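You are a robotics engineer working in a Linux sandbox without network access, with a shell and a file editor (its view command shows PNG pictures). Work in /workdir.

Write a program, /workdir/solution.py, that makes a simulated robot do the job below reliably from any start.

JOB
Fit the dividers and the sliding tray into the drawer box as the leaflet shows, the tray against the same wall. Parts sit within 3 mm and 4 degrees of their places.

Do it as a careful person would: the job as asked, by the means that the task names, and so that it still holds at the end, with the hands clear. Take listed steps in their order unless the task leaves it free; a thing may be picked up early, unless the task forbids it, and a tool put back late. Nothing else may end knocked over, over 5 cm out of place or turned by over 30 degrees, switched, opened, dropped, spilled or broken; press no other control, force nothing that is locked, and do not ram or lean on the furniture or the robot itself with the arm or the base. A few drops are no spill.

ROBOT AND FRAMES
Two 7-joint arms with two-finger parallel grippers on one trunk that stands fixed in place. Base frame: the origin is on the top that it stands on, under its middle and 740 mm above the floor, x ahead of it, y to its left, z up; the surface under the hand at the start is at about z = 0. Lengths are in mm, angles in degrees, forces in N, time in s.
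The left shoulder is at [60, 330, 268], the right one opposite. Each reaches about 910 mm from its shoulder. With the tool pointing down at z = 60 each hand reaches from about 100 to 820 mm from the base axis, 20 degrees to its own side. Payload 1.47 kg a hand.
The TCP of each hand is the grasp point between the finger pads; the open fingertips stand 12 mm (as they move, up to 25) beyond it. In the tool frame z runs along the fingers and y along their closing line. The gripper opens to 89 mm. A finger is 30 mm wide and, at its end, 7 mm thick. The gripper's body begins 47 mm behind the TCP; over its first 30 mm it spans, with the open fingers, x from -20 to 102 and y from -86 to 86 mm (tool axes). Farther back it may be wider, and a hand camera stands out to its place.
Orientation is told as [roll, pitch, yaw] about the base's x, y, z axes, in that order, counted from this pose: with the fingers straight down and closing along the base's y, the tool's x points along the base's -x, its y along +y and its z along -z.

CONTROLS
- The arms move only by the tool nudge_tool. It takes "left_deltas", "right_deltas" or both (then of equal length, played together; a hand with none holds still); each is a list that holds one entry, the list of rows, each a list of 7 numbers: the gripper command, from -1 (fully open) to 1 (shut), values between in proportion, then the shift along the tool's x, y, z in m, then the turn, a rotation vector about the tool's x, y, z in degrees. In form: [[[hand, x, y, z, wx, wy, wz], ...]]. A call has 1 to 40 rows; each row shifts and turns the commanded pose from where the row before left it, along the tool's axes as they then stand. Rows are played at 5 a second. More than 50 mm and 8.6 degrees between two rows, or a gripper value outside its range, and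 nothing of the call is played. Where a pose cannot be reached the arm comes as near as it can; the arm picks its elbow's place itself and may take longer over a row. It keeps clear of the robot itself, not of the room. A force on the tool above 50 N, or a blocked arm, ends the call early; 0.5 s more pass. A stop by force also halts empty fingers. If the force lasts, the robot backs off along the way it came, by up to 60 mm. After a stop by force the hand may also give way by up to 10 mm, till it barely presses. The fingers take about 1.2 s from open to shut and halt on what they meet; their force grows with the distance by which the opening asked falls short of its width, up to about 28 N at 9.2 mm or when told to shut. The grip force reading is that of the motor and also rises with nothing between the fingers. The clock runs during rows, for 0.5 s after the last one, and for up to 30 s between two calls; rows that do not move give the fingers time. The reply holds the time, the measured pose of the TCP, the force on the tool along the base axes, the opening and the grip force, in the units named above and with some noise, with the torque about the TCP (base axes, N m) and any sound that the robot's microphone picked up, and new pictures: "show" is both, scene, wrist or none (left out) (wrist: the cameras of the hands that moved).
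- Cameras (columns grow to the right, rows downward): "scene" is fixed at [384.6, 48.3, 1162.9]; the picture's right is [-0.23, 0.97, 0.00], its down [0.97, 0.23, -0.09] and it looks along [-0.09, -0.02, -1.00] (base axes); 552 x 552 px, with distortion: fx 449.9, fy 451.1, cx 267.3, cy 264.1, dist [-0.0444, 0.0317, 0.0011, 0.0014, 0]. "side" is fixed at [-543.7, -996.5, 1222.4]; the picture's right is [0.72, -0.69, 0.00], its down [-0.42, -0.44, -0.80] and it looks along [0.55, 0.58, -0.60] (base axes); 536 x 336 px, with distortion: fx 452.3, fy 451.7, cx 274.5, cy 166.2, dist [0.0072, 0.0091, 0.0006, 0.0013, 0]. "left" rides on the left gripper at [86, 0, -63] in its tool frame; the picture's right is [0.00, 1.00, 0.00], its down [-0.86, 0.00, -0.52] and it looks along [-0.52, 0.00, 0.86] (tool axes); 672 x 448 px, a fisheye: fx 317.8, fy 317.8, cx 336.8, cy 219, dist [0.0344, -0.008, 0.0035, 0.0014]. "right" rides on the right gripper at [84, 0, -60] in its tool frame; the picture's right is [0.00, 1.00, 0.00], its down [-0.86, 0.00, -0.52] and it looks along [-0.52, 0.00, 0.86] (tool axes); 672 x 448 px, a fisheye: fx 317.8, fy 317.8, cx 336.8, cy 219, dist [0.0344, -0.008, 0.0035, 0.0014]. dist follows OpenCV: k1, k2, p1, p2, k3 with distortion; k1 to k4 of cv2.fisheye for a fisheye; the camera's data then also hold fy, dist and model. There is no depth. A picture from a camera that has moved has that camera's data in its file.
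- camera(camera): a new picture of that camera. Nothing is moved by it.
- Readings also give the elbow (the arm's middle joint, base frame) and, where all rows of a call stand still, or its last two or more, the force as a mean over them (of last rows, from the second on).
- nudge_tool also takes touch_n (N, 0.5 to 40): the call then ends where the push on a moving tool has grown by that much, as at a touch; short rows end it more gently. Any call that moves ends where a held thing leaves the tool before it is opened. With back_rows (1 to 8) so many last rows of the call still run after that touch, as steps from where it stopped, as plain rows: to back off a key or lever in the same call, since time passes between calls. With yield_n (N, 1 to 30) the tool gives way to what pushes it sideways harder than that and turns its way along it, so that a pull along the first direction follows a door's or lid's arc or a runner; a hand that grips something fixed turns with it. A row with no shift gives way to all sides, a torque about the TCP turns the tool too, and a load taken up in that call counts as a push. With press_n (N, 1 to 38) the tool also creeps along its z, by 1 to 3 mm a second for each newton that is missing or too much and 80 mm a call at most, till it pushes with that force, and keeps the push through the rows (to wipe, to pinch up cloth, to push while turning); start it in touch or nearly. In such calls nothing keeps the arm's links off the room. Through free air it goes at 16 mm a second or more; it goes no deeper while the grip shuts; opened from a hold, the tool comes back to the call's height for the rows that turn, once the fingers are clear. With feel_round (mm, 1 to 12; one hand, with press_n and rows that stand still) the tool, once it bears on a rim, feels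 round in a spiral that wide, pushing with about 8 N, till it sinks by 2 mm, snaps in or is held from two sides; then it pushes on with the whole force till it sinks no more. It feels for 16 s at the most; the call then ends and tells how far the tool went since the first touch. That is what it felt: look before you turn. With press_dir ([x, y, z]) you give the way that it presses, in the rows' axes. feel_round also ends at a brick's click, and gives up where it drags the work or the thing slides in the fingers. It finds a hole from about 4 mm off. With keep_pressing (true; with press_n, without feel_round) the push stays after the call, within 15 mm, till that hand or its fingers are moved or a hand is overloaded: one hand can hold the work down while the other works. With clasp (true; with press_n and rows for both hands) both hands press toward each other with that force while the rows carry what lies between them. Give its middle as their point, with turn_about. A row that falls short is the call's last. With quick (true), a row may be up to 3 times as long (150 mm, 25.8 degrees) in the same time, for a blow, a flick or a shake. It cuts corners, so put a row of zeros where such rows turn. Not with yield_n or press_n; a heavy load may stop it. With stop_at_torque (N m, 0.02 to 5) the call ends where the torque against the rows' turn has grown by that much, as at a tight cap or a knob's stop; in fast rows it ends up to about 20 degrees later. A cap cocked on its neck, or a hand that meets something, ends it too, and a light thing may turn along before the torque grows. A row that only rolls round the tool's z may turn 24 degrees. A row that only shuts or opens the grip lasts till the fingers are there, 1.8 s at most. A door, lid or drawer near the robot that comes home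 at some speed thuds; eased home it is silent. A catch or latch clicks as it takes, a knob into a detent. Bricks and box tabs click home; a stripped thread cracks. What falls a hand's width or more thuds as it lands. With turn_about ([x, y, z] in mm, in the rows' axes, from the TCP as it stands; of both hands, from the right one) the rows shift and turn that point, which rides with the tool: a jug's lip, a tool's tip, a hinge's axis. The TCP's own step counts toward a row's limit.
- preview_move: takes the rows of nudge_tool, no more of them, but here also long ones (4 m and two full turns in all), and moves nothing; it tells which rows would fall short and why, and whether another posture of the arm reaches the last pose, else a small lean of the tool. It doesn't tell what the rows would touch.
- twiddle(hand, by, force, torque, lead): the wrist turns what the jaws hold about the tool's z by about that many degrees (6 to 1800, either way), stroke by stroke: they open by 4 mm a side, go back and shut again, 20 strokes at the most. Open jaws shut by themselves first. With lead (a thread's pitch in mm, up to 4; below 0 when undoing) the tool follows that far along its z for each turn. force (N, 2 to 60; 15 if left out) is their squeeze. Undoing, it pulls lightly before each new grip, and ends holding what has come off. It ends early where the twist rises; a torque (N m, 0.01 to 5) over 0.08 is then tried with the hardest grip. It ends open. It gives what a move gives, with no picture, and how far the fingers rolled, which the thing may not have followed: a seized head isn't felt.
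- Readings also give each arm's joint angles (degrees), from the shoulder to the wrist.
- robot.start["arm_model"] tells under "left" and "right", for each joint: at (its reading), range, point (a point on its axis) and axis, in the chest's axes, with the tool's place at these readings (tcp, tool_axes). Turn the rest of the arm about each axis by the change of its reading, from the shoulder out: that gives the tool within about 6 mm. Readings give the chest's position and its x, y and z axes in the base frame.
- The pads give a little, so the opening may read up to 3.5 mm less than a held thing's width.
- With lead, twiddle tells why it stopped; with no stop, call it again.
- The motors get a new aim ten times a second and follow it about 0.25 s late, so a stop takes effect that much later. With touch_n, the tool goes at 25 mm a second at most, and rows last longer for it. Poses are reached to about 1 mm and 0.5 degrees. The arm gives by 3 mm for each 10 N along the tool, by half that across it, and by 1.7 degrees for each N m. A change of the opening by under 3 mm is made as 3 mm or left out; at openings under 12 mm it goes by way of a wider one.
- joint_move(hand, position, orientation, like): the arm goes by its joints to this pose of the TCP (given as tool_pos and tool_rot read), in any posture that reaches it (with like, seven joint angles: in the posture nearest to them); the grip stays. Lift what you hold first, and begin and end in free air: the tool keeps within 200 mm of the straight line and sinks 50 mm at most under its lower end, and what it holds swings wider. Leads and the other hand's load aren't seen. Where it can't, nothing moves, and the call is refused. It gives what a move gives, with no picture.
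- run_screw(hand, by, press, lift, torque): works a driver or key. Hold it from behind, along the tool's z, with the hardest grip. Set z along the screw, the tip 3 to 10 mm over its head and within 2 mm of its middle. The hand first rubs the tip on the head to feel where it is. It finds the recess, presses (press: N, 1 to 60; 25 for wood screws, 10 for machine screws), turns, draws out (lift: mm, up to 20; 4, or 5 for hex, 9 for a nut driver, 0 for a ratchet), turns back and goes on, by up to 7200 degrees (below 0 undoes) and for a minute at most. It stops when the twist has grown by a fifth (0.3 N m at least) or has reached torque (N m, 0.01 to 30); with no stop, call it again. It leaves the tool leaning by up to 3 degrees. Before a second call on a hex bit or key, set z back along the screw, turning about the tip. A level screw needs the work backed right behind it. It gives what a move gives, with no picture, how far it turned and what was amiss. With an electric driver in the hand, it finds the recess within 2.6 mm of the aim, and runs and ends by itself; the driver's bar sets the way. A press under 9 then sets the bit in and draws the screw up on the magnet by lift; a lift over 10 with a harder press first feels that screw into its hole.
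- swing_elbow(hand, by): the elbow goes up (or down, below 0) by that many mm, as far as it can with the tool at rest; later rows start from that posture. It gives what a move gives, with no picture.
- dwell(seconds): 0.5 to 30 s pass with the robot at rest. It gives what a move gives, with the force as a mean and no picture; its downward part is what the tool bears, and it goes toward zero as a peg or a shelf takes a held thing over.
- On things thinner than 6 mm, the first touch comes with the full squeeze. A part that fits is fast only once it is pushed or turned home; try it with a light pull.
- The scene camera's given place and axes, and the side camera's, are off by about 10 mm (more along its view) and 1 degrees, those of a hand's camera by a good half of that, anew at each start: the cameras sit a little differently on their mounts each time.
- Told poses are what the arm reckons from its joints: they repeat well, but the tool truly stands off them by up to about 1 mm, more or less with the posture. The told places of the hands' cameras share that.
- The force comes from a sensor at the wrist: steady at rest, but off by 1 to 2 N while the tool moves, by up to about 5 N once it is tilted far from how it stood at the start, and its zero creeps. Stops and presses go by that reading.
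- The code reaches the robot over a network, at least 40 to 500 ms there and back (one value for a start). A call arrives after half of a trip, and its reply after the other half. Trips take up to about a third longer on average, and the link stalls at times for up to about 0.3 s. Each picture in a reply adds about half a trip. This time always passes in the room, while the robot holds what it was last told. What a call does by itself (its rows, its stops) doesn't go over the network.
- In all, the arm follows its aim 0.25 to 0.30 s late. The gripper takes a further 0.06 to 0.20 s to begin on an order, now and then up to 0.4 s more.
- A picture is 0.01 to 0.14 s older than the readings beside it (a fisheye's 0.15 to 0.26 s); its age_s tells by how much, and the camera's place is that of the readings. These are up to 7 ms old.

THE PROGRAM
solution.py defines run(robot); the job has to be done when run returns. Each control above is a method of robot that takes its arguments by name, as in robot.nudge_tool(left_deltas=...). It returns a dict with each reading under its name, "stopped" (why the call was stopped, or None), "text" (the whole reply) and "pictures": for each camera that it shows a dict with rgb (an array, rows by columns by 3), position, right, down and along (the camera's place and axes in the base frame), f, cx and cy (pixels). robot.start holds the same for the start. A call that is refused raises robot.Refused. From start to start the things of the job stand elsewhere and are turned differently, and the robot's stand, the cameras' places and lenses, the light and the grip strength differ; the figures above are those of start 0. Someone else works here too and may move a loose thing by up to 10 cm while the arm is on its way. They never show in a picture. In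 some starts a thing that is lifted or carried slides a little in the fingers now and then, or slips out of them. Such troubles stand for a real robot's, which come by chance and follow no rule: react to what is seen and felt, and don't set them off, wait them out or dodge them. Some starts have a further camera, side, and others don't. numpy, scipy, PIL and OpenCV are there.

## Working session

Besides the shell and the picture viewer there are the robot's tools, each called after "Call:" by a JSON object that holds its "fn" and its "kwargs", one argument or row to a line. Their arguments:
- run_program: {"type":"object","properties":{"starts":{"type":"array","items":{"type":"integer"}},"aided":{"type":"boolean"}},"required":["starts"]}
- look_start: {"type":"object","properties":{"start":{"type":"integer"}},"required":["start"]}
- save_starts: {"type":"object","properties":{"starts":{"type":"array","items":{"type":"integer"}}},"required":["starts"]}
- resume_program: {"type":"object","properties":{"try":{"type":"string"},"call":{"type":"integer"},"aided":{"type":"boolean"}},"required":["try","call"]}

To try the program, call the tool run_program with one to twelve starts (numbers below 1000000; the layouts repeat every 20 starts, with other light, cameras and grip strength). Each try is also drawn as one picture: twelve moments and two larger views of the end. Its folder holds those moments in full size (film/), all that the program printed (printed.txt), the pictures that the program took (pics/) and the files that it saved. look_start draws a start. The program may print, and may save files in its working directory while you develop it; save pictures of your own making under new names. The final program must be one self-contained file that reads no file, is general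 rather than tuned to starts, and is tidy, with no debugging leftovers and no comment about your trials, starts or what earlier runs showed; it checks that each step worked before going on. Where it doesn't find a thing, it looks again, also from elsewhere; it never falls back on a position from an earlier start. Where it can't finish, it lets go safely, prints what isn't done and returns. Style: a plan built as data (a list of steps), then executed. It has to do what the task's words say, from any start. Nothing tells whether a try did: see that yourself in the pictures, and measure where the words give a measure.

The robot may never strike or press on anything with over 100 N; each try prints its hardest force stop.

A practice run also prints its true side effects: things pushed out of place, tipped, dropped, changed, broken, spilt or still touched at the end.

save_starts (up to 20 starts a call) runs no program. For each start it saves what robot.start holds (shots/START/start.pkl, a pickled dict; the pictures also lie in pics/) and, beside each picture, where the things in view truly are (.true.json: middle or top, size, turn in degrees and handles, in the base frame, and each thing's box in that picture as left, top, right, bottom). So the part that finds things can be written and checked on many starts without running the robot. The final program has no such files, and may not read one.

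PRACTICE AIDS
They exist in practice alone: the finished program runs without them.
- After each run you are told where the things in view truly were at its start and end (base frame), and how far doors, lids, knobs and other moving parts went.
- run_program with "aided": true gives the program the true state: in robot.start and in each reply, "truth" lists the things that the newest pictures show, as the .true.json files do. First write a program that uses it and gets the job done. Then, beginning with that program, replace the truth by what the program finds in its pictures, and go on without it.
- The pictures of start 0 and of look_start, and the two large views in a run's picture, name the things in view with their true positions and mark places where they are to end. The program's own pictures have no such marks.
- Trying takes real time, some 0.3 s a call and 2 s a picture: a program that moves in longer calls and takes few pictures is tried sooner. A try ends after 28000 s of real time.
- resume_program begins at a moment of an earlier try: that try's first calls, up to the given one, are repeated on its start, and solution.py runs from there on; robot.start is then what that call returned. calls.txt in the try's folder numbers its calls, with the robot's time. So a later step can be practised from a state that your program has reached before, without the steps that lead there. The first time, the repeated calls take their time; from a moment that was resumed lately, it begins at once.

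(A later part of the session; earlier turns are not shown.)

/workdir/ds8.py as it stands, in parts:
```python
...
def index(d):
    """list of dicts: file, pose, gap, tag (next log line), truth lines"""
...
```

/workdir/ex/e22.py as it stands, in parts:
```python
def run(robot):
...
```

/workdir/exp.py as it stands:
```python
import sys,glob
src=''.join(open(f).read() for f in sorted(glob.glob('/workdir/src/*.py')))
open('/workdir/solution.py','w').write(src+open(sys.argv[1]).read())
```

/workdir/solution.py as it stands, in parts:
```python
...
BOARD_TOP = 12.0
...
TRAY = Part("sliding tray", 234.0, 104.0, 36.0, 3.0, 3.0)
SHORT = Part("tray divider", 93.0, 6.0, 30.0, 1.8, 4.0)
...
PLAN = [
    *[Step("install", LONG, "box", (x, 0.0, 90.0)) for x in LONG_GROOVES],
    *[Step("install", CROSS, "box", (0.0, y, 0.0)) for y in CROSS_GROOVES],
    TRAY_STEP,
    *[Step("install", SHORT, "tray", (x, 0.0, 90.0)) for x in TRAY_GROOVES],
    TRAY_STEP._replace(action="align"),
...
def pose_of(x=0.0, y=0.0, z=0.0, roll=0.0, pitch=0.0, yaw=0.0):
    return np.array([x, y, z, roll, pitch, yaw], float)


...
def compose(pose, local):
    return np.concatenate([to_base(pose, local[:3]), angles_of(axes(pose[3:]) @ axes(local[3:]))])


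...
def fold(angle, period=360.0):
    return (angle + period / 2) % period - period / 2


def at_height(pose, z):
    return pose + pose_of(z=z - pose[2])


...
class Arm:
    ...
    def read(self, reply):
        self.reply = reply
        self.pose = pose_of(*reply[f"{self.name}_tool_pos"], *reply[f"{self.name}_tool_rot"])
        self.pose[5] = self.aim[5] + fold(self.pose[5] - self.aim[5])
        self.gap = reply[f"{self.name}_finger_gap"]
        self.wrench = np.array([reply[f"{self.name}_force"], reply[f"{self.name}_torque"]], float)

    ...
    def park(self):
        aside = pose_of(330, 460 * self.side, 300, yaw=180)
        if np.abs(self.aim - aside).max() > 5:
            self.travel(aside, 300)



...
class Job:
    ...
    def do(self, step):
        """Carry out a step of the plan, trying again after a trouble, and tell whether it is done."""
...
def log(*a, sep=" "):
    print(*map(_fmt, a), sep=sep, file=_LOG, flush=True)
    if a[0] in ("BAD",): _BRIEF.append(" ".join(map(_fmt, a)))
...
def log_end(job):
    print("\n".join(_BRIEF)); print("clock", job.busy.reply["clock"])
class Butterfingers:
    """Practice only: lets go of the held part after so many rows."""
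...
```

```bash
cd /workdir && cat src/f_arm.py src/z_dev.py; cat ex/e22.py
```

```text
# ---------------------------------------------------------------- arms

FULL_GAP = 88.8
TOOL_AXES = np.array([-1.0, 1.0, -1.0])


class Trouble(Exception):
    """An attempt went wrong; the step may be tried again."""


class Dropped(Trouble):
    pass


class Arm:
    """One arm: where it is, where it is aimed, what it holds, and how its camera sits."""

    def __init__(self, robot, name, side):
        self.robot, self.name, self.side = robot, name, side
        self.mount, self.eye, self.pale_hue = np.zeros(6), None, None
        self.shoulder = np.add(robot.start["chest position"], robot.start["arm_model"][name]["point"][0])
        self.grip, self.hold = -1.0, None
        self.aim = pose_of(yaw=self.untwisted(robot.start[f"{name}_tool_pos"]) + side * robot.start[f"{name}_joint angles"][6])
        self.read(robot.start)
        self.aim, self.idle = self.pose.copy(), self.wrench
        self.lens = to_local(self.pose, robot.start["pictures"][name]["position"])

    def read(self, reply):
        self.reply = reply
        self.pose = pose_of(*reply[f"{self.name}_tool_pos"], *reply[f"{self.name}_tool_rot"])
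        self.pose[5] = self.aim[5] + fold(self.pose[5] - self.aim[5])
        self.gap = reply[f"{self.name}_finger_gap"]
        self.wrench = np.array([reply[f"{self.name}_force"], reply[f"{self.name}_torque"]], float)

    def untwisted(self, place):
        """The hand's yaw at a place with the last joint at about its middle."""
        return 180 + np.degrees(np.arctan2(*(place[:3] - self.shoulder)[1::-1]))

    def twist(self, pose):
        return fold(pose[5] - self.untwisted(pose))

    def reaches(self, pose):
        return 200 < np.linalg.norm(to_base(pose, 247 * UP) - self.shoulder) < 680 and abs(self.twist(pose)) < 155

    def easiest(self, poses):
        return min(poses, key=lambda pose: abs(fold(pose[5] - 180 + 30 * self.side)))

    def rows_to(self, goal, stride, via):
        way = goal - self.aim
        count = int(np.ceil(max(1, np.linalg.norm(way[:3]) / stride, np.abs(way[3:]).sum() / 8)))
        poses = [self.aim, *via, *(self.aim + way * (i + 1) / count for i in range(count))]
        steps = [relative(a, b) for a, b in zip(poses, poses[1:])]
        turns = Rotation.from_euler("xyz", [step[3:] for step in steps], degrees=True).as_rotvec(degrees=True)
        return [[self.grip, *(step[:3] * TOOL_AXES / 1000).tolist(), *(vector * TOOL_AXES).tolist()]
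                for step, vector in zip(steps, turns)]

    def move(self, goal, stride=40.0, rest=1, touch=None, press=None, look=False, via=()):
        """Go straight to a pose. With touch (N) stop at a contact and tell whether there was one; with
        press (N) keep up that push along the fingers."""
        goal = pose_of(*goal[:5], self.untwisted(goal) + self.twist(goal))
        rows = self.rows_to(goal, stride, via) + [[self.grip] + [0.0] * 6] * rest
        options, stop = {"touch_n": touch} if touch else {"press_n": press} if press else {}, None
        while rows and not stop:
            batch, rows = rows[:40], rows[40:]
            reply = self.robot.nudge_tool(**{f"{self.name}_deltas": [batch]}, **options,
                                          show="wrist" if look and not rows else "none")
            stop = reply["stopped"]
        self.aim = goal
        self.read(reply)
        log_move(self, goal, stop)  #dev
        miss = self.pose - goal
        self.aim = goal + miss * (1.0 if stop or press or np.abs(miss).max() > 6 else 0.5)  # the robot's own aim creeps
        touched = bool(stop and touch) and "measured" not in stop
        if self.hold is not None and (self.gap < 2.5 or "left the tool" in (stop or "")):
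            self.hold = None
            raise Dropped("the part slipped out of the fingers")
        if stop and not touched:
            raise Trouble(f"the {self.name} hand was stopped")
        return touched

    def shift(self, z, **options):
        return self.move(self.aim + pose_of(z=z), **options)

    def settle(self, goal, along, across, lever=100.0, rounds=2):
        """Come down on a pose until it is met, sideways also as far out as lever, and tell whether it is
        in reach. The joints stick in small steps, so each new approach starts from higher up."""
        for again in range(rounds):
            if again:
                self.shift(12, rest=0)
            self.move(goal)
            miss = relative(self.pose, goal)
            if abs(miss[0]) <= along and abs(miss[1]) + lever * abs(np.radians(miss[5])) <= across:
                break
        return np.abs(miss).max() < 3

    def stir(self, along, across):
        """Go round in a shrinking spiral, so that a lightly pressed part finds its way between edges."""
        spiral = np.interp(np.arange(16), (0, 8, 15), (1, 1, 0.25)) * np.exp(1j * np.pi / 4 * np.arange(16))
        self.move(self.aim, rest=3, via=[compose(self.aim, pose_of(z.real * along, z.imag * across)) for z in spiral])

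    def eased(self, pose):
        """A pose moved sideways by as much as the arm is bent by a sideways push on the hand."""
        force, torque = self.wrench - self.idle
        return pose + pose_of(*0.3 * force[:2], yaw=1.7 * torque[2]) * (np.hypot(*force[:2]) > 1.4)

    def jaws(self, gap, **options):
        self.grip = float(np.clip(1 - 2 * gap / FULL_GAP, -1, 1))
        self.move(self.aim, rest=2, **options)

    def release(self, gap):
        self.hold = None
        self.jaws(gap)

    def travel(self, goal, height, stride=40.0, **options):
        """Rise to a height, cross at it, and come down on the goal."""
        height = max(height, goal[2])
        if self.aim[2] < height - 1:
            self.move(at_height(self.aim, height), stride=stride, rest=0)
        if goal[2] < height - 1:
            self.move(at_height(goal, height), stride=stride, rest=0)
        self.move(goal, stride=stride, **options)

    def view(self):
        picture = dict(self.reply["pictures"][self.name], position=to_base(self.pose, self.lens))
        return View(picture, self.mount, self.pose, self.gap)

    def look_from(self, goal, height, **options):
        self.travel(goal, height, rest=2, look=True, **options)
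        return self.view()

    def park(self):
        aside = pose_of(330, 460 * self.side, 300, yaw=180)
        if np.abs(self.aim - aside).max() > 5:
            self.travel(aside, 300)



np.set_printoptions(precision=2, suppress=True, linewidth=200)
_LOG = open("log.txt", "w")
_BRIEF = []
def _fmt(a):
    if isinstance(a, Fit): return "%s %.2f %.2f" % (a.pose, a.side, a.end)
    if isinstance(a, float): return "%.2f" % a
    return str(a)
def log(*a, sep=" "):
    print(*map(_fmt, a), sep=sep, file=_LOG, flush=True)
    if a[0] in ("BAD",): _BRIEF.append(" ".join(map(_fmt, a)))
def log_move(arm, goal, stop):
    heard = [l for l in arm.reply["text"].split("\n") if "heard" in l]
    pics = "PIC" if arm.reply.get("pictures") else ""
    if arm.reply.get("pictures") and arm.hold is not None:
        for t in arm.reply.get("truth", []):
            if "divider" in t["name"] or "tray" in t["name"] or "box" in t["name"]:
                if np.linalg.norm(np.array(t["centre"])[:2] - arm.pose[:2]) < 70 and t["centre"][2] > 105:
                    log("TRUE held", t["name"], to_local(arm.pose, t["centre"]), "hold", arm.hold, t["yaw"], t["tilt"])
                elif "box" in t["name"] or "sliding" in t["name"]:
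                    log("TRUE host", t["name"], t["centre"], t["yaw"])
    log("  .", arm.name[0], goal, "err", arm.pose - goal, "f", *arm.wrench, "gap", arm.gap, "t", arm.reply["clock"], pics, (stop or "")[:90], *heard)
def log_loose(job, part, score, pose, enough):
    T = [t for t in job.busy.reply.get("truth", []) if t["name"] == part.name]
    word = "LOOSE" if enough > 0.4 else "loose"
    if pose is not None and T:
        m = middle_of(part, pose); t = min(T, key=lambda t: np.linalg.norm(m - t["centre"]))
        log(word, float(score), pose, "lean", lean(pose), "err", m - t["centre"], t["yaw"], t["tilt"])
    elif pose is not None: log(word, float(score), pose, "lean", lean(pose))
    else: log(word, float(score), pose)
def log_end(job):
    print("\n".join(_BRIEF)); print("clock", job.busy.reply["clock"])
class Butterfingers:
    """Practice only: lets go of the held part after so many rows."""
    def __init__(self, robot):
        self.robot, self.start, self.Refused, self.fuse = robot, robot.start, robot.Refused, None
        self.rng = np.random.default_rng(int(robot.start["pictures"]["scene"]["rgb"].astype(np.int64).sum()) + SALT)
    def __getattr__(self, name):
        return getattr(self.robot, name)
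    def nudge_tool(self, **kw):
        key = [k for k in kw if k.endswith("deltas")][0]
        rows = kw[key][0]
        if self.fuse is None or self.fuse >= len(rows) or rows[0][0] < 0.99:
            if self.fuse is not None and rows[0][0] > 0.99: self.fuse -= len(rows)
            return self.robot.nudge_tool(**kw)
        rows = [list(r) for r in rows[:self.fuse + 4]]
        for r in rows[self.fuse:]: r[0] = 0.65
        self.fuse = None
        self.robot.nudge_tool(**{key: [rows + [[0.65] + [0.0] * 6] * 2]})
        reply = self.robot.nudge_tool(**{key: [[[1.0] + [0.0] * 6] * 2]})
        reply["stopped"] = "left the tool (practice)"
        return reply
SALT = 0
def run(robot):
    robot = Butterfingers(robot); rng = robot.rng
    job = Job(robot); mode = rng.integers(*MODES)
    near, far = (4, 14), (14, 34)
    script = [[(0, near), (1, far)],
              [(0, far), (1, near)],
              [(0, None), (1, None), (2, near), (3, far), (4, None), (5, near)],
              [(i, None) for i in range(6)] + [(6, (8, 26)), (7, (8, 30)), (8, (20, 45)), (9, (6, 20)), (10, None)]][mode]
    print("mode", mode)
    pick = job.pick
    for i, fuse in script:
        step = PLAN[i]; log("=== step", i, step); todo = [fuse]
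        def armed(*a):
            pick(*a); f = todo.pop() if todo else None; robot.fuse = int(rng.integers(*f)) - 4 if f else None
        job.pick = armed
        for _ in range(3):
            if job.busy.hold is None and job.attempt(getattr(job, step.action), step):
                job.done.append(step); job.stray = None
                break
            job.attempt(job.free_hand, job.busy, step.part)
        else:
            print("FAILED", i); break
        robot.fuse = None
    job.busy.park(); log_end(job)
MODES = (3, 4)
```

```bash
cd /workdir && sed -n 1,290p src/g_job.py
```

```text
# ---------------------------------------------------------------- the job

RIM = BOARD_TOP + BOX_HEIGHT
CLEAR, HIGH = RIM + 90.0, RIM + 160.0
ASIDE = 490.0


def convincing(found, side=0.7, end=0.45):
    return found.side >= side and found.end >= end


class Job:
    def __init__(self, robot):
        self.left, self.right = Arm(robot, "left", 1), Arm(robot, "right", -1)
        self.hosts, self.busy, self.done = {}, self.left, []
        self.standing = []  # the parts last seen standing beside the box, with their poses
        self.stray = None  # where the present step's part was last, once a hand has gone for it
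        self.may_be_home = False  # whether it was carried to its place, and that has not since been found empty

    # -- what is where

    def other(self, arm):
        return self.right if arm is self.left else self.left

    def above_box(self, x, y, z, yaw=180.0):
        return compose(self.hosts["box"], pose_of(x, y, z, yaw=yaw))

    def from_box(self, points):
        """How far points are out from the inside of the box's walls, as seen from above."""
        return (np.abs(to_local(self.hosts["box"], points)[..., :2]) - (BOX_DEPTH / 2, BOX_WIDTH / 2)).max(-1)

    def seat(self, step):
        """The pose of a step's part when it is home."""
        floor = BOX_HEIGHT - BOX_FLOOR if step.host == "box" else TRAY.height - TRAY_FLOOR
        height = step.part.height + (LONG.height if step.part is TRAY else 0)
        return compose(self.hosts[step.host], pose_of(*step.place[:2], height - floor, yaw=step.place[2]))

    def world(self):
        """All that is known to be there, as bricks."""
        things = [(part, self.above_box(*place, yaw=0)) for part, place in FIXTURES] + self.standing
        things += [(step.part, self.hosts["tray"] if step.part is TRAY else self.seat(step)) for step in self.done]
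        return [brick for part, pose in things for brick in bricks(part, pose)]

    # -- looking

    def use(self, arm):
        """Make room for an arm, and correct its camera's mount before its first work."""
        self.other(arm).park()
        self.busy = arm
        if "box" not in self.hosts:
            self.find_box(arm)
        if arm.eye is None:
            self.calibrate(arm)

    def find_box(self, arm):
        for x, y, z in ((440, 0, 320), (440, 130, 320), (440, -130, 320), (360, 0, 360), (500, 0, 360)):
            view = arm.look_from(pose_of(x, y, z, yaw=180), z)
            found = locate([view], BOX_RIM, pose_of(x - 50, y, RIM), (140, 260), np.arange(-30, 31, 2),
                           (10, 10, 8, 1, 1, 2), np.arange(-24, 25, 6), cell=2.5, blur=2.5)[0]
            log("box seen", found)  #dev
            if convincing(found, 0.65, 0.65):
                self.hosts["box"] = pose_of(*found.pose[:2], RIM, yaw=found.pose[5])
                return
        raise Trouble("the drawer box was not found")

    def calibrate(self, arm):
        side, views, sightings = arm.side, [], []
        for x, y, z, yaw in ((45, -60, 130, 180), (45, 60, 130, 180), (45, 0, 55, 180), (0, -65 * side, 55, 180 - 90 * side),
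                             (-35, -65 * side, 130, 180 - 90 * side), (0, 65 * side, 110, 180 + 90 * side)):
            z = max(z, 95 * (self.stray is not None))
            view = arm.look_from(self.above_box(x, y, z, yaw), RIM + z)
            found = locate([view], BOX_RIM, self.hosts["box"], (32, 32), self.hosts["box"][5] + np.arange(-3, 4),
                           (10, 10, 8, 1, 1, 2), np.arange(-24, 25, 6), cell=2.0, blur=2.0)[0]
            log("sighting", found)  #dev
            if convincing(found, 0.6, 0.6):
                views.append(view)
                sightings.append(found.pose)
        found = fit(views, BOX_RIM, self.hosts["box"], (15, 15, 0.3, 0, 0, 5), (30, 5, 3, 2), sightings) if len(views) > 3 else None
        log("calibrated", found, arm.mount)  #dev
        if not found or not convincing(found, 0.7, 0.7):
            arm.mount[:] = 0
            del self.hosts["box"]
            raise Trouble("the box's rim was not seen well enough")
        self.hosts["box"] = at_height(found.pose, RIM)
        arm.eye, arm.pale_hue = to_local(arm.pose, view.place()), hue(views, BOX_RIM, found.pose)

    def sight_host(self, name, views):
        """Bring the pose of the box or of the tray in it up to date."""
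        outline, pose = (BOX_RIM if name == "box" else TRAY_INSIDE), self.hosts[name]
        doubt = (6, 6, 1.5, 0, 0, 3)
        found = fit(views, outline, pose, doubt, (6, 4, 2))
        if not convincing(found, 0.55, 0.4):
            found = locate(views, outline, pose, (100, 100), pose[5] + np.arange(-20, 21), doubt, count=3)[0]
        log("host", name, found, found.pose - pose)  #dev
        if not convincing(found, 0.55, 0.4):
            raise Trouble(f"the {name} is not where it was")
        self.hosts[name] = at_height(found.pose, pose[2])

    def standing_parts(self, arm, views, part):
        """The poses of the parts of a kind that stand upright on the board, the handiest first."""
        outline, poses = OUTLINES[part], []
        centre = at_height(self.above_box(0, 310 * arm.side, 0), BOARD_TOP + part.height)
        for found in locate(views, outline, centre, (130, 170), self.hosts["box"][5] + np.arange(-30, 31),
                            (6, 6, 6, 0, 0, 3), count=3 if part is TRAY else 8):
            right_wood = part is TRAY or (hue(views, outline, found.pose) / arm.pale_hue > 0.86) == (part is not CROSS)
            twin = any(abs(y) < 4 and abs(x) < part.length for x, y, _ in (to_local(pose, found.pose[:3]) for pose in poses))
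            log("   ", part.name, found, right_wood, twin)  #dev
            free = self.from_box(found.pose[:3]) > BOX_WALL + 30 and abs(found.pose[2] - centre[2]) < 4
            if convincing(found, 0.85, 0.2) and right_wood and free and not twin:
                poses.append(at_height(found.pose, centre[2]))
        return sorted(poses, key=lambda pose: (-self.grip_depth(part, pose), abs(pose[1] - self.hosts["box"][1])))

    def find_standing(self, step):
        """The pose of a step's part on the board, if the busy arm finds it there."""
        part = step.part
        arm, kinds = (self.left, (LONG, CROSS)) if part in (LONG, CROSS) else (self.right, (TRAY, SHORT))
        wanted = sum(later.part is part and later.action == "install" for later in PLAN[len(self.done):])
        self.use(arm)
        for x in (60, 0) if self.stray is None else (60,):
            views = [arm.look_from(self.above_box(x, y * arm.side, 170), RIM + 170) for y in (240, 360)]
            poses = self.standing_parts(arm, views, part)
            if len(poses) >= (1 if self.stray is None else wanted):
                self.standing = [(part, pose) for pose in poses[1:]]
                self.standing += [(kinds[1], pose) for pose in self.standing_parts(arm, views, kinds[1])] if part is kinds[0] else []
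                return poses[0]

    def survey(self, centre, height):
        """Charts from all round a place, made with the arm that is there or else with the nearer one."""
        self.use(self.busy if centre[1] * self.busy.side > -130 else self.other(self.busy))
        arm, x, spread = self.busy, np.clip(centre[0], 300, 400), 0.3 * height
        arm.move(at_height(arm.aim, max(arm.aim[2], height)), rest=0)
        arm.grip = -1.0
        views = [arm.look_from(pose_of(x + dx, centre[1] + dy, height, yaw=yaw), height) for dx, dy, yaw in (
            (-40, -spread / 2, 90), (-10, 0, 180), (65, -spread, 180), (65, spread, 180), (30, spread / 2, 270))]
        return [Chart(view, centre, self.world()) for view in views]

    def find_stray(self, step):
        """The pose of a part that is out of its stand, near where it was last or else anywhere; None if
        it has come to rest in its place."""
        part, places = step.part, [self.above_box(0, y, 0) for y in (0, 230, -230, ASIDE - 40, 40 - ASIDE)]
        if self.stray is not None:
            places = [self.stray] + sorted(places, key=lambda place: abs(place[1] - self.stray[1]))
        for place in places:
            height = HIGH
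            for enough in (0.33, 0.46):
                charts = self.survey(place, height)
                if self.may_be_home and stands_at(charts, part, self.seat(step)):
                    log("SEATED")  #dev
                    return None
                score, pose = find_loose(charts, part, self.world())
                log_loose(self, part, score, pose, enough)  #dev
                if score < enough:
                    break
                place, height = middle_of(part, pose), max(to_base(pose, block(part))[..., 2].max() + 110, CLEAR)
            else:
                return pose
        raise Trouble(f"no {part.name} was found")

    # -- picking

    def grip_depth(self, part, *tops):
        """How deep the fingers can take a part without the knuckles meeting the box at any of these poses."""
        depth = 24.0 if part is TRAY else 22.0
        for pose in tops if part is not TRAY else ():
            into_wall = self.from_box(to_base(pose, [(0, y, 0) for y in range(-66, 67, 3)]))
            if np.any((into_wall > 0) & (into_wall < BOX_WALL)):
                depth = min(depth, pose[2] + fingertip(0) + KNUCKLES - RIM)
        return depth

    def sight_part(self, arm, part, pose):
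        """Bring a standing part's pose up to date from a picture of its far end."""
        found = fit([arm.view()], OUTLINES[part], pose, (6, 6, 1.5 if part is TRAY else 0, 0, 0, 3))
        log("close", found, found.pose - pose)  #dev
        if not convincing(found, 0.6, 0.3):
            raise Trouble(f"the {part.name} is no longer where it was")
        return at_height(found.pose, pose[2])

    def pick(self, arm, step, pose):
        """Close the fingers on the middle of a part in its stand. The tray stands loose and may be moved
        meanwhile, so its end is looked at once more when the fingers are down."""
        part, pose = step.part, pose_of(*pose[:5], 180 + fold(pose[5], 180))
        line, over_end = top_grip(part, 0, 1, fingertip(0), 0), pose_of(-part.length / 2 - arm.eye[0] - 3)
        thickness = TRAY_SIDE if part is TRAY else part.width
        depth = self.grip_depth(part, pose, self.seat(step))
        opening = thickness + (14 if depth > 15 else 8)
        arm.grip = 1 - 2 * opening / FULL_GAP
        arm.look_from(compose(pose, line + over_end + pose_of(11, -arm.eye[1], 55)), CLEAR)
        pose = self.sight_part(arm, part, pose)
        grip = compose(pose, line + pose_of(z=fingertip(thickness) - depth))
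        if not has_room([compose(grip, over_end * k + pose_of(z=2)) for k in (0, part is TRAY)], opening, self.world()):
            raise Trouble(f"there is no room at the middle of the {part.name}")
        if not arm.settle(grip + pose_of(z=depth + 7), 1.5, 1.0) or arm.shift(grip[2] - arm.pose[2], stride=5, touch=4):
            raise Trouble(f"the fingers did not get down round the {part.name}")
        if part is TRAY:
            arm.move(compose(grip, over_end), stride=5, rest=2, touch=4, look=True)
            pose = self.sight_part(arm, part, pose)
            arm.move(grip, stride=8)
        arm.jaws(0, look=True)
        held = fit([arm.view()], OUTLINES[part], pose, (0, 4, 0, 0, 0, 2))
        log("held", held, held.pose - pose, relative(arm.pose, held.pose))  #dev
        if abs(arm.gap - thickness) > 2 or held.side < 0.5:
            arm.release(arm.gap + 10)
            raise Trouble(f"the grip on the {part.name} is not right")
        arm.hold = relative(arm.pose, held.pose)

    def choose_grip(self, step, pose, failed):
        """A grip that has room on a part at this pose, and is not like one that failed."""
        part, world = step.part, self.world()
        pose = self.busy.easiest(compose(pose, pose_of(yaw=yaw)) for yaw in (0, 180))
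        for grip in grips(part, pose, self.grip_depth(part, self.seat(step))):
            if any(np.linalg.norm(grip.hand[:3] - hand[:3]) < 20 for hand in failed):
                continue
            if self.busy.reaches(grip.hand) and has_room(way_in(grip.hand), grip.opening, world + bricks(part, pose)):
                return grip

    def take(self, arm, grip):
        """Close on a part by a grip, and tell whether it is held."""
        start, advance = way_in(grip.hand)[2], fingertip(grip.thickness) - fingertip(grip.opening)
        arm.grip = 1 - 2 * grip.opening / FULL_GAP
        arm.travel(start + pose_of(z=40), HIGH, rest=0)
        if arm.move(start, stride=8, touch=5) or not arm.settle(start, 1.0, 1.0):
            return False
        if arm.move(grip.hand, stride=4, touch=3.5):
            arm.move(compose(arm.aim, pose_of(z=advance + 1)))
        if to_local(grip.hand, arm.pose[:3])[2] < grip.spare:
            arm.jaws(0)
            log("taken", grip.side, relative(grip.hand, arm.pose), arm.gap)  #dev
            if abs(arm.gap - grip.thickness + 1) < 3:
                x, _, z = to_local(grip.hand, arm.pose[:3])
                arm.hold = grip.hold - pose_of(x, 0, z)
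                if not arm.shift(50, stride=5, touch=9):
                    return True
            arm.release(grip.opening)
        arm.move(compose(arm.aim, pose_of(z=45)), stride=10, rest=0)
        return False

    def hand_over(self, giver, part):
        """Pass a part that is held by its edges or upside down to the other hand, which takes its top."""
        taker, second = self.other(giver), second_grip(part, giver.hold)

        def hands(meeting):
            return compose(meeting, inverse(giver.hold)), compose(meeting, second)

        def ease(meeting):
            return min(axes(hand[3:])[:, 2] @ (0, arm.side, 0.7) for arm, hand in zip((giver, taker), hands(meeting)))

        giving, taking = hands(max((pose_of(360, 0, 330, roll, 0, yaw) for roll in (-90, -45, 45, 90) for yaw in (0, 180)), key=ease))
        giver.travel(giving, giving[2], stride=30)
        taking = compose(compose(giver.pose, giver.hold), second)
        taker.grip = 1 - 2 * 30 / FULL_GAP
        taker.travel(compose(taking, pose_of(z=130)), taking[2], rest=0)
        taker.move(compose(taking, pose_of(z=35)), stride=20)
        met = taker.move(taking, stride=5, touch=5)
        taker.jaws(0)
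        log("handed", relative(taking, taker.pose), met, taker.gap)  #dev
        held = 3.5 < taker.gap < 10
        if held:
            taker.hold, self.busy = inverse(second), taker
        leaving = giver if held else taker
        leaving.release(leaving.gap + 20)
        leaving.move(compose(leaving.aim, pose_of(z=110)), stride=20, rest=0)
        leaving.park()
        if not held:
            raise Trouble(f"the other hand did not get the {part.name}")

    def set_down(self, arm, part):
        """Put the held part on the bare table beside the board, pressing it level, and let go."""
        roll = 90 * np.round(np.arctan2(*axes(arm.hold[3:])[2, 1:]) / np.pi * 2)
        lying = pose_of(z=(part.width / 2 if abs(roll) == 90 else part.height * (roll == 0)) - RIM, roll=roll)
        hands = [compose(compose(self.above_box(x, (ASIDE + part.width / 4) * arm.side, 0, yaw), lying), inverse(arm.hold))
                 for x in (-25, -60) for yaw in (0, 180)]
        hand = max(hands, key=lambda hand: has_room([hand + pose_of(z=10)], 6, self.world()) - abs(arm.twist(hand)) / 200)
        self.other(arm).park()
        arm.travel(hand + pose_of(z=70), HIGH, stride=30, rest=0)
        for touch in (7, 3):
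            arm.move(hand - pose_of(z=30), stride=5, touch=touch)
            log("set down", arm.pose - hand)  #dev
        arm.shift(2.5)
        arm.release(arm.gap + 14)
        self.stray = arm.pose.copy()
        arm.move(compose(arm.aim, pose_of(z=40)), stride=10, rest=0)

    def drag(self, arm, step, pose):
        """Press on a part that lies too close to other things for a grip, and slide it to where there is room."""
        world = self.world()
        hands = [hand for hand in presses(step.part, pose) if arm.reaches(hand) and has_room(way_in(hand), 0, world)]
        for shifts in slides(step.part, pose, world):
            hand = next((hand for hand in hands if arm.reaches(hand + shifts[1])
```

```bash
cd /workdir && sed -n 291,560p src/g_job.py
```

```text
                         and has_room(np.linspace(hand, hand + shifts[0], 5), 0, world)
                         and has_room(np.linspace(hand + shifts[0], hand + shifts[1], 5), 0, world)), None)
            if hand is not None and self.choose_grip(step, pose + shifts[1], []):
                break
        else:
            raise Trouble(f"there is no room to get hold of the {step.part.name}")
        log("DRAG", hand, shifts)  #dev
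        arm.grip = 1.0
        arm.travel(hand + pose_of(z=70), HIGH, rest=0)
        if not arm.move(hand + pose_of(z=10), stride=8, touch=5) and arm.shift(-30, stride=3, touch=4):
            for leg in (shifts[0], shifts[1] - shifts[0]):
                if np.linalg.norm(leg) > 1:
                    arm.move(arm.aim + 1.1 * leg, stride=3, press=8, via=[arm.aim] * 4)
        self.stray = arm.pose.copy()

    def recover(self, step):
        """Get a plain hold on a part that is out of its stand; one that lies awry is first stood on the
        table. Tell whether it is held, rather than found at its place."""
        part, failed = step.part, []
        for _ in range(ATTEMPTS):
            pose = self.find_stray(step)
            if pose is None:
                return False
            self.stray, grip = pose, self.choose_grip(step, pose, failed)
            log("grip", grip)  #dev
            if grip is None and self.from_box(pose[:3]) > 0 and part in dict(self.standing):
                self.stray = None
                raise Trouble(f"the loose {part.name} has to wait till the others are out of its way")
            if grip is None:
                self.drag(self.busy, step, pose)
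                failed = []
            elif not self.take(self.busy, grip):
                failed.append(grip.hand)
            elif grip.plain:
                return True
            else:
                if grip.side != "top":
                    self.hand_over(self.busy, part)
                self.set_down(self.busy, part)
                failed = []
        raise Trouble(f"the {part.name} could not be got hold of")

    def fetch(self, step):
        """Get a step's part into a hand, and tell whether it is held, rather than found at its place."""
        pose = self.find_standing(step)
        if pose is not None:
            self.stray = pose
            if self.attempt(self.pick, self.busy, step, pose):
                self.busy.shift(25, stride=8, rest=0)
                return True
        return self.recover(step)

    # -- fitting

    def hand_for(self, arm, step, bottom):
        """The hand's pose that has the held part over its place, with its lower edge at a height."""
        seat = at_height(self.seat(step), bottom + step.part.height)
        return arm.easiest(compose(seat + pose_of(yaw=yaw), inverse(arm.hold)) for yaw in (0, 180))

    def look_ahead(self, arm, step):
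        """Carry the held part over its place and see from there how its host stands."""
        hand = self.hand_for(arm, step, RIM + 30)
        over_wall = compose(hand, pose_of(9 - step.part.length / 2 - arm.eye[0]))
        view = arm.look_from(over_wall, over_wall[2], stride=30)
        self.sight_host(step.host, [view.hide(step.part, compose(arm.pose, arm.hold))])

    def bears(self, arm, part):
        """Whether the held part rests on something, rather than rubs, going by the wrist's readings."""
        force, torque = (arm.wrench - arm.idle) @ axes(arm.pose[3:])
        torque -= np.cross(to_base(arm.hold, -part.height * UP) / 1000, force)
        rubbing = np.hypot(*force[:2])
        log("probe", force, torque)  #dev
        return force[2] > 0.9 + 0.5 * rubbing or abs(torque[1]) > 0.11 + rubbing * part.length / 4500

    def enter(self, arm, step):
        """Let the held part down past the rim in small steps; where it bears on the rim, rub it in."""
        part = step.part
        for _ in range(OFFERS):
            self.look_ahead(arm, step)
            goal = self.hand_for(arm, step, self.hosts[step.host][2])
            goal[:3] -= axes(self.hosts["box"][3:])[:, 1] * 5 * (part is TRAY)
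            if not arm.settle(goal + pose_of(z=18), 0.7, 0.9, part.length / 2, rounds=3):
                raise Trouble(f"the place of the {part.name} is out of reach")
            log("offer", relative(goal + pose_of(z=18), arm.pose))  #dev
            arm.idle, rim, calm = arm.wrench, goal[2], 0
            arm.move(goal + pose_of(z=0.5), stride=4, rest=0, touch=part.touch)
            goal[2] = arm.aim[2]
            while calm < 3 or goal[2] > rim - 11:
                goal[2] -= 1.6 if calm < 2 or goal[2] > rim - 5 else 4
                arm.move(goal, rest=3)
                calm += 1
                for across in (2.2, 3.4):
                    if self.bears(arm, part):
                        log("STIR", across, arm.pose[2] - rim)  #dev
                        arm.stir(part.stir, across)
                        goal, calm = at_height(arm.aim, goal[2]), 0
                if not calm and (self.bears(arm, part) or goal[2] < rim - 17):
                    log("SNAG", part.name, step.place)  #dev
                    break
                goal = arm.eased(goal)
            else:
                return
            if goal[2] < rim - 5:
                break
        raise Trouble(f"the {part.name} would not go in")

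    def sink(self, arm, step):
        """Lower the held part till it stands, pushing harder only where it stops on the way."""
        home, pushes = self.seat(step)[2] - arm.hold[2], [4, 6, 9, 12]
        for _ in range(12):
            before = arm.pose[2]
            arm.move(arm.eased(arm.aim), rest=0)
            arm.move(at_height(arm.aim, home - 3), stride=4, touch=pushes[0])
            log("sunk", arm.pose[2] - home)  #dev
            if arm.pose[2] > before - 1.5:
                pushes.pop(0)
            if arm.pose[2] < home + 1.5 or not pushes:
                break
            if step.part is CROSS and abs(arm.pose[2] - home - CROSS.height / 2) < 4:  # its slots have yet to mesh
                arm.shift(-1.6, rest=0)
                arm.stir(2.0, 2.0)
        if step.part is TRAY and arm.pose[2] > home + 8:
            raise Trouble("the sliding tray does not go down")

    def slide_tray(self, arm, tray):
        """With a hold on the tray, which stands at this pose, square it and bring it up to the wall."""
        seat, grip = at_height(self.seat(TRAY_STEP), tray[2]), relative(tray, arm.pose)
        seat[5] = tray[5] + fold(seat[5] - tray[5], 180)
        wall = pose_of(*axes(self.hosts["box"][3:])[:, 1])
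        goal = at_height(compose(seat, grip), arm.aim[2] + 1)
        met = arm.move(goal - 1.5 * wall, stride=2, touch=3) or arm.move(goal + 5 * wall, stride=1, touch=3)
        log("slid", arm.pose - goal, met)  #dev

    def lay_in(self, arm, step):
        """Bring the held part down to its place and let go of it."""
        self.enter(arm, step)
        self.sink(arm, step)
        held = compose(arm.pose, arm.hold)
        if step.part is TRAY:
            self.slide_tray(arm, held)
            arm.shift(-3, stride=1, touch=3)
        elif step.part is SHORT:
            across = pose_of(*step.place[:2], yaw=step.place[2])
            across[5] += 180 * (abs(fold(held[5] - self.seat(step)[5])) > 90)
            self.slide_tray(arm, compose(held, inverse(across)))
        arm.release(20 if step.part is TRAY else 14)

    def press_home(self, arm, step):
        """Press on a divider's top with the shut fingers, and feel that it is there and down. Of one that
        is wedged at a slant, press the higher end."""
        def feel(along, push):
            arm.move(at_height(compose(home, pose_of(along * step.part.length)), arm.aim[2]), rest=0)
            arm.move(at_height(arm.aim, home[2] - 6), stride=3, touch=push)
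            height = arm.pose[2] - home[2]
            log("pressed", height, along)  #dev
            arm.shift(20, rest=0)
            return height

        seat = self.seat(step)
        if arm.aim[2] > CLEAR - 20:
            arm.travel(arm.easiest(seat + pose_of(z=45, yaw=yaw) for yaw in (0, 180)), CLEAR)
        home = pose_of(*arm.aim[:2], seat[2] + fingertip(0), yaw=arm.aim[5])
        arm.move(at_height(home, max(arm.aim[2] + 28, home[2] + 8)), rest=0)
        arm.jaws(0)
        if arm.gap > 2.5:
            arm.release(14)
            return False
        for _ in range(3):
            height = feel(0, 4 if step.part is SHORT else 7)
            if height < 2.5:
                return height > -2.5
            feel(max((-0.28, 0.28), key=lambda along: feel(along, 3)), 12)
        return False

    def tray_miss(self, arm):
        """Look from two places how far the tray is from where it belongs."""
        views = [arm.look_from(self.above_box(45, y, 105), RIM + 105) for y in (40, 130)]
        self.sight_host("box", views)
        self.hosts["tray"] = self.seat(TRAY_STEP)
        self.sight_host("tray", views)
        miss = relative(self.seat(TRAY_STEP), self.hosts["tray"])
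        log("TRAY", miss)  #dev
        return np.hypot(*miss[:2]) + abs(miss[5])

    # -- the plan's actions

    def install(self, step):
        if self.fetch(step):
            self.may_be_home = True
            self.lay_in(self.busy, step)
        self.stray = self.seat(step)
        self.may_be_home = self.tray_miss(self.busy) < 20 if step.part is TRAY else self.press_home(self.busy, step)
        if not self.may_be_home:
            log("BAD", step.part.name, step.place)  #dev
            raise Trouble(f"the {step.part.name} is not down in its place")

    def align(self, step):
        """Make sure that the tray stands against its wall; if not, slide it there by its middle divider."""
        arm = self.busy
        if self.tray_miss(arm) < 1.8:
            return
        grip = compose(self.hosts["tray"], top_grip(SHORT, 0, 0, 15, 180 - 90 * arm.side))
        arm.grip = 1 - 2 * 20 / FULL_GAP
        arm.travel(grip + pose_of(z=25), CLEAR)
        if arm.shift(-25, stride=5, touch=4):
            raise Trouble("the fingers landed on something at the tray")
        arm.jaws(0)
        self.slide_tray(arm, self.hosts["tray"])
        arm.release(16)
        if self.tray_miss(arm) > 1.8:
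            raise Trouble("the tray is not yet against its wall")

    def attempt(self, action, *details):
        """Run an action, and tell whether it went through."""
        try:
            action(*details)
            return True
        except Trouble as trouble:
            print("Trouble:", trouble)
            log("TROUBLE", str(trouble))  #dev
            if isinstance(trouble, Dropped):
                self.stray = self.busy.pose.copy()
            return False

    def free_hand(self, arm, part):
        """Put down a part that is being carried, and let go of anything else where it stands."""
        if arm.hold is not None:
            self.set_down(arm, part)
        elif arm.grip == 1 and arm.gap > 2.5:
            arm.release(arm.gap + 10)

    def do(self, step):
        """Carry out a step of the plan, trying again after a trouble, and tell whether it is done."""
        log("=== step", len(self.done), step)  #dev
        for _ in range(ATTEMPTS):
            if self.busy.hold is None and self.attempt(getattr(self, step.action), step):
                self.done.append(step)
                self.stray, self.may_be_home = None, False
                return True
            self.attempt(self.free_hand, self.busy, step.part)
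        return False


def run(robot):
    job = Job(robot)
    for number, step in enumerate(PLAN):
        if not job.do(step):
            print("Not done:", "; ".join(f"{later.action} {later.part.name}" for later in PLAN[number:]))
            break
    else:
        print("Done: each part was felt or seen to be in its place.")
    for arm in (job.busy, job.other(job.busy)):
        job.attempt(arm.park)
    log_end(job)  #dev
```

```bash
cd /workdir && python3 - <<'EOF'
s=open('ex/e22.py').read()
head=s[:s.index('def run(robot):')]
body='''def run(robot):
    robot = Butterfingers(robot); rng = robot.rng
    job = Job(robot); mode = rng.choice(MODES)
    near, far = (4, 14), (14, 34)
    script = [[(0, near), (1, far)],
              [(0, far), (1, near)],
              [(0, None), (1, None), (2, near), (3, far), (4, None), (5, near)],
              [(i, None) for i in range(6)] + [(6, (8, 26)), (7, (8, 30)), (8, (20, 45)), (9, (6, 20)), (10, None)],
              [(i, None) for i in range(11)]][mode]
    print("mode", mode)
    pick = job.pick
    for i, fuse in script:
        step = PLAN[i]; todo = [fuse]; blocked = [mode == 4 and i == 6]
        def armed(arm, step, pose):
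            if blocked and blocked.pop():
                p = pose_of(*pose[:5], 180 + fold(pose[5], 180))
                fake = at_height(compose(p, pose_of(0, TRAY.width / 2 + 8)), BOARD_TOP + SHORT.height)
                job.standing.append((SHORT, fake)); log("FAKE", fake)
            pick(arm, step, pose); f = todo.pop() if todo else None; robot.fuse = int(rng.integers(*f)) if f else None
        job.pick = armed
        if not job.do(step):
            print("FAILED", i); break
        robot.fuse = None
    job.busy.park(); log_end(job)
MODES = (2, 2, 4)
'''
open('ex/e26.py','w').write(head+body)
EOF
python3 exp.py ex/e26.py && python3 -c "import ast;ast.parse(open('/workdir/solution.py').read())" && cat summ.py
```

```text
import sys,re,glob
for d in sorted(glob.glob(f'runs/{sys.argv[1]}_start*')):
    out=d.split('start')[1]+' '
    for l in open(d+'/log.txt'):
        w=l.split()
        if l.startswith('=== step'): out+=f' |{w[2]}:'
        elif l.startswith('SNAG'): out+='S'
        elif l.startswith('sunk'): out+='v%.0f'%float(w[1])
        elif l.startswith('pressed'): out+=' p%.0f'%float(w[1])
        elif l.startswith('TROUBLE'): out+=' T(%s)'%' '.join(w[-3:])
        elif l.startswith('TRAY'): out+=' tray'+','.join(re.findall(r'\[(.*?)\]',l)[0].split()[:2])
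        elif l.startswith('loose'): out+=' l%s'%w[1]
        elif l.startswith('LOOSE'): out+=' L%s'%w[1]+('(%.0f)'%float(w[w.index('lean')+1]) if 'lean' in w else '')
        elif l.startswith('taken'): out+=' '+w[1]
        elif l.startswith('grip None'): out+=' NOGRIP'
        elif l.startswith('handed'): out+=' HO'
        elif l.startswith('DRAG') or l.startswith('SEATED'): out+=' '+w[0]
        elif l.startswith('set down') and not out.endswith('sd'): out+=' sd'
        elif l.startswith('STIR'): out+='o' if float(w[1])<3 else 'O'
    print(re.sub(r'(v-?\d+){2,}(v-?\d+)',lambda m:'v..'+m.group(2)[1:],out)[:900])
```

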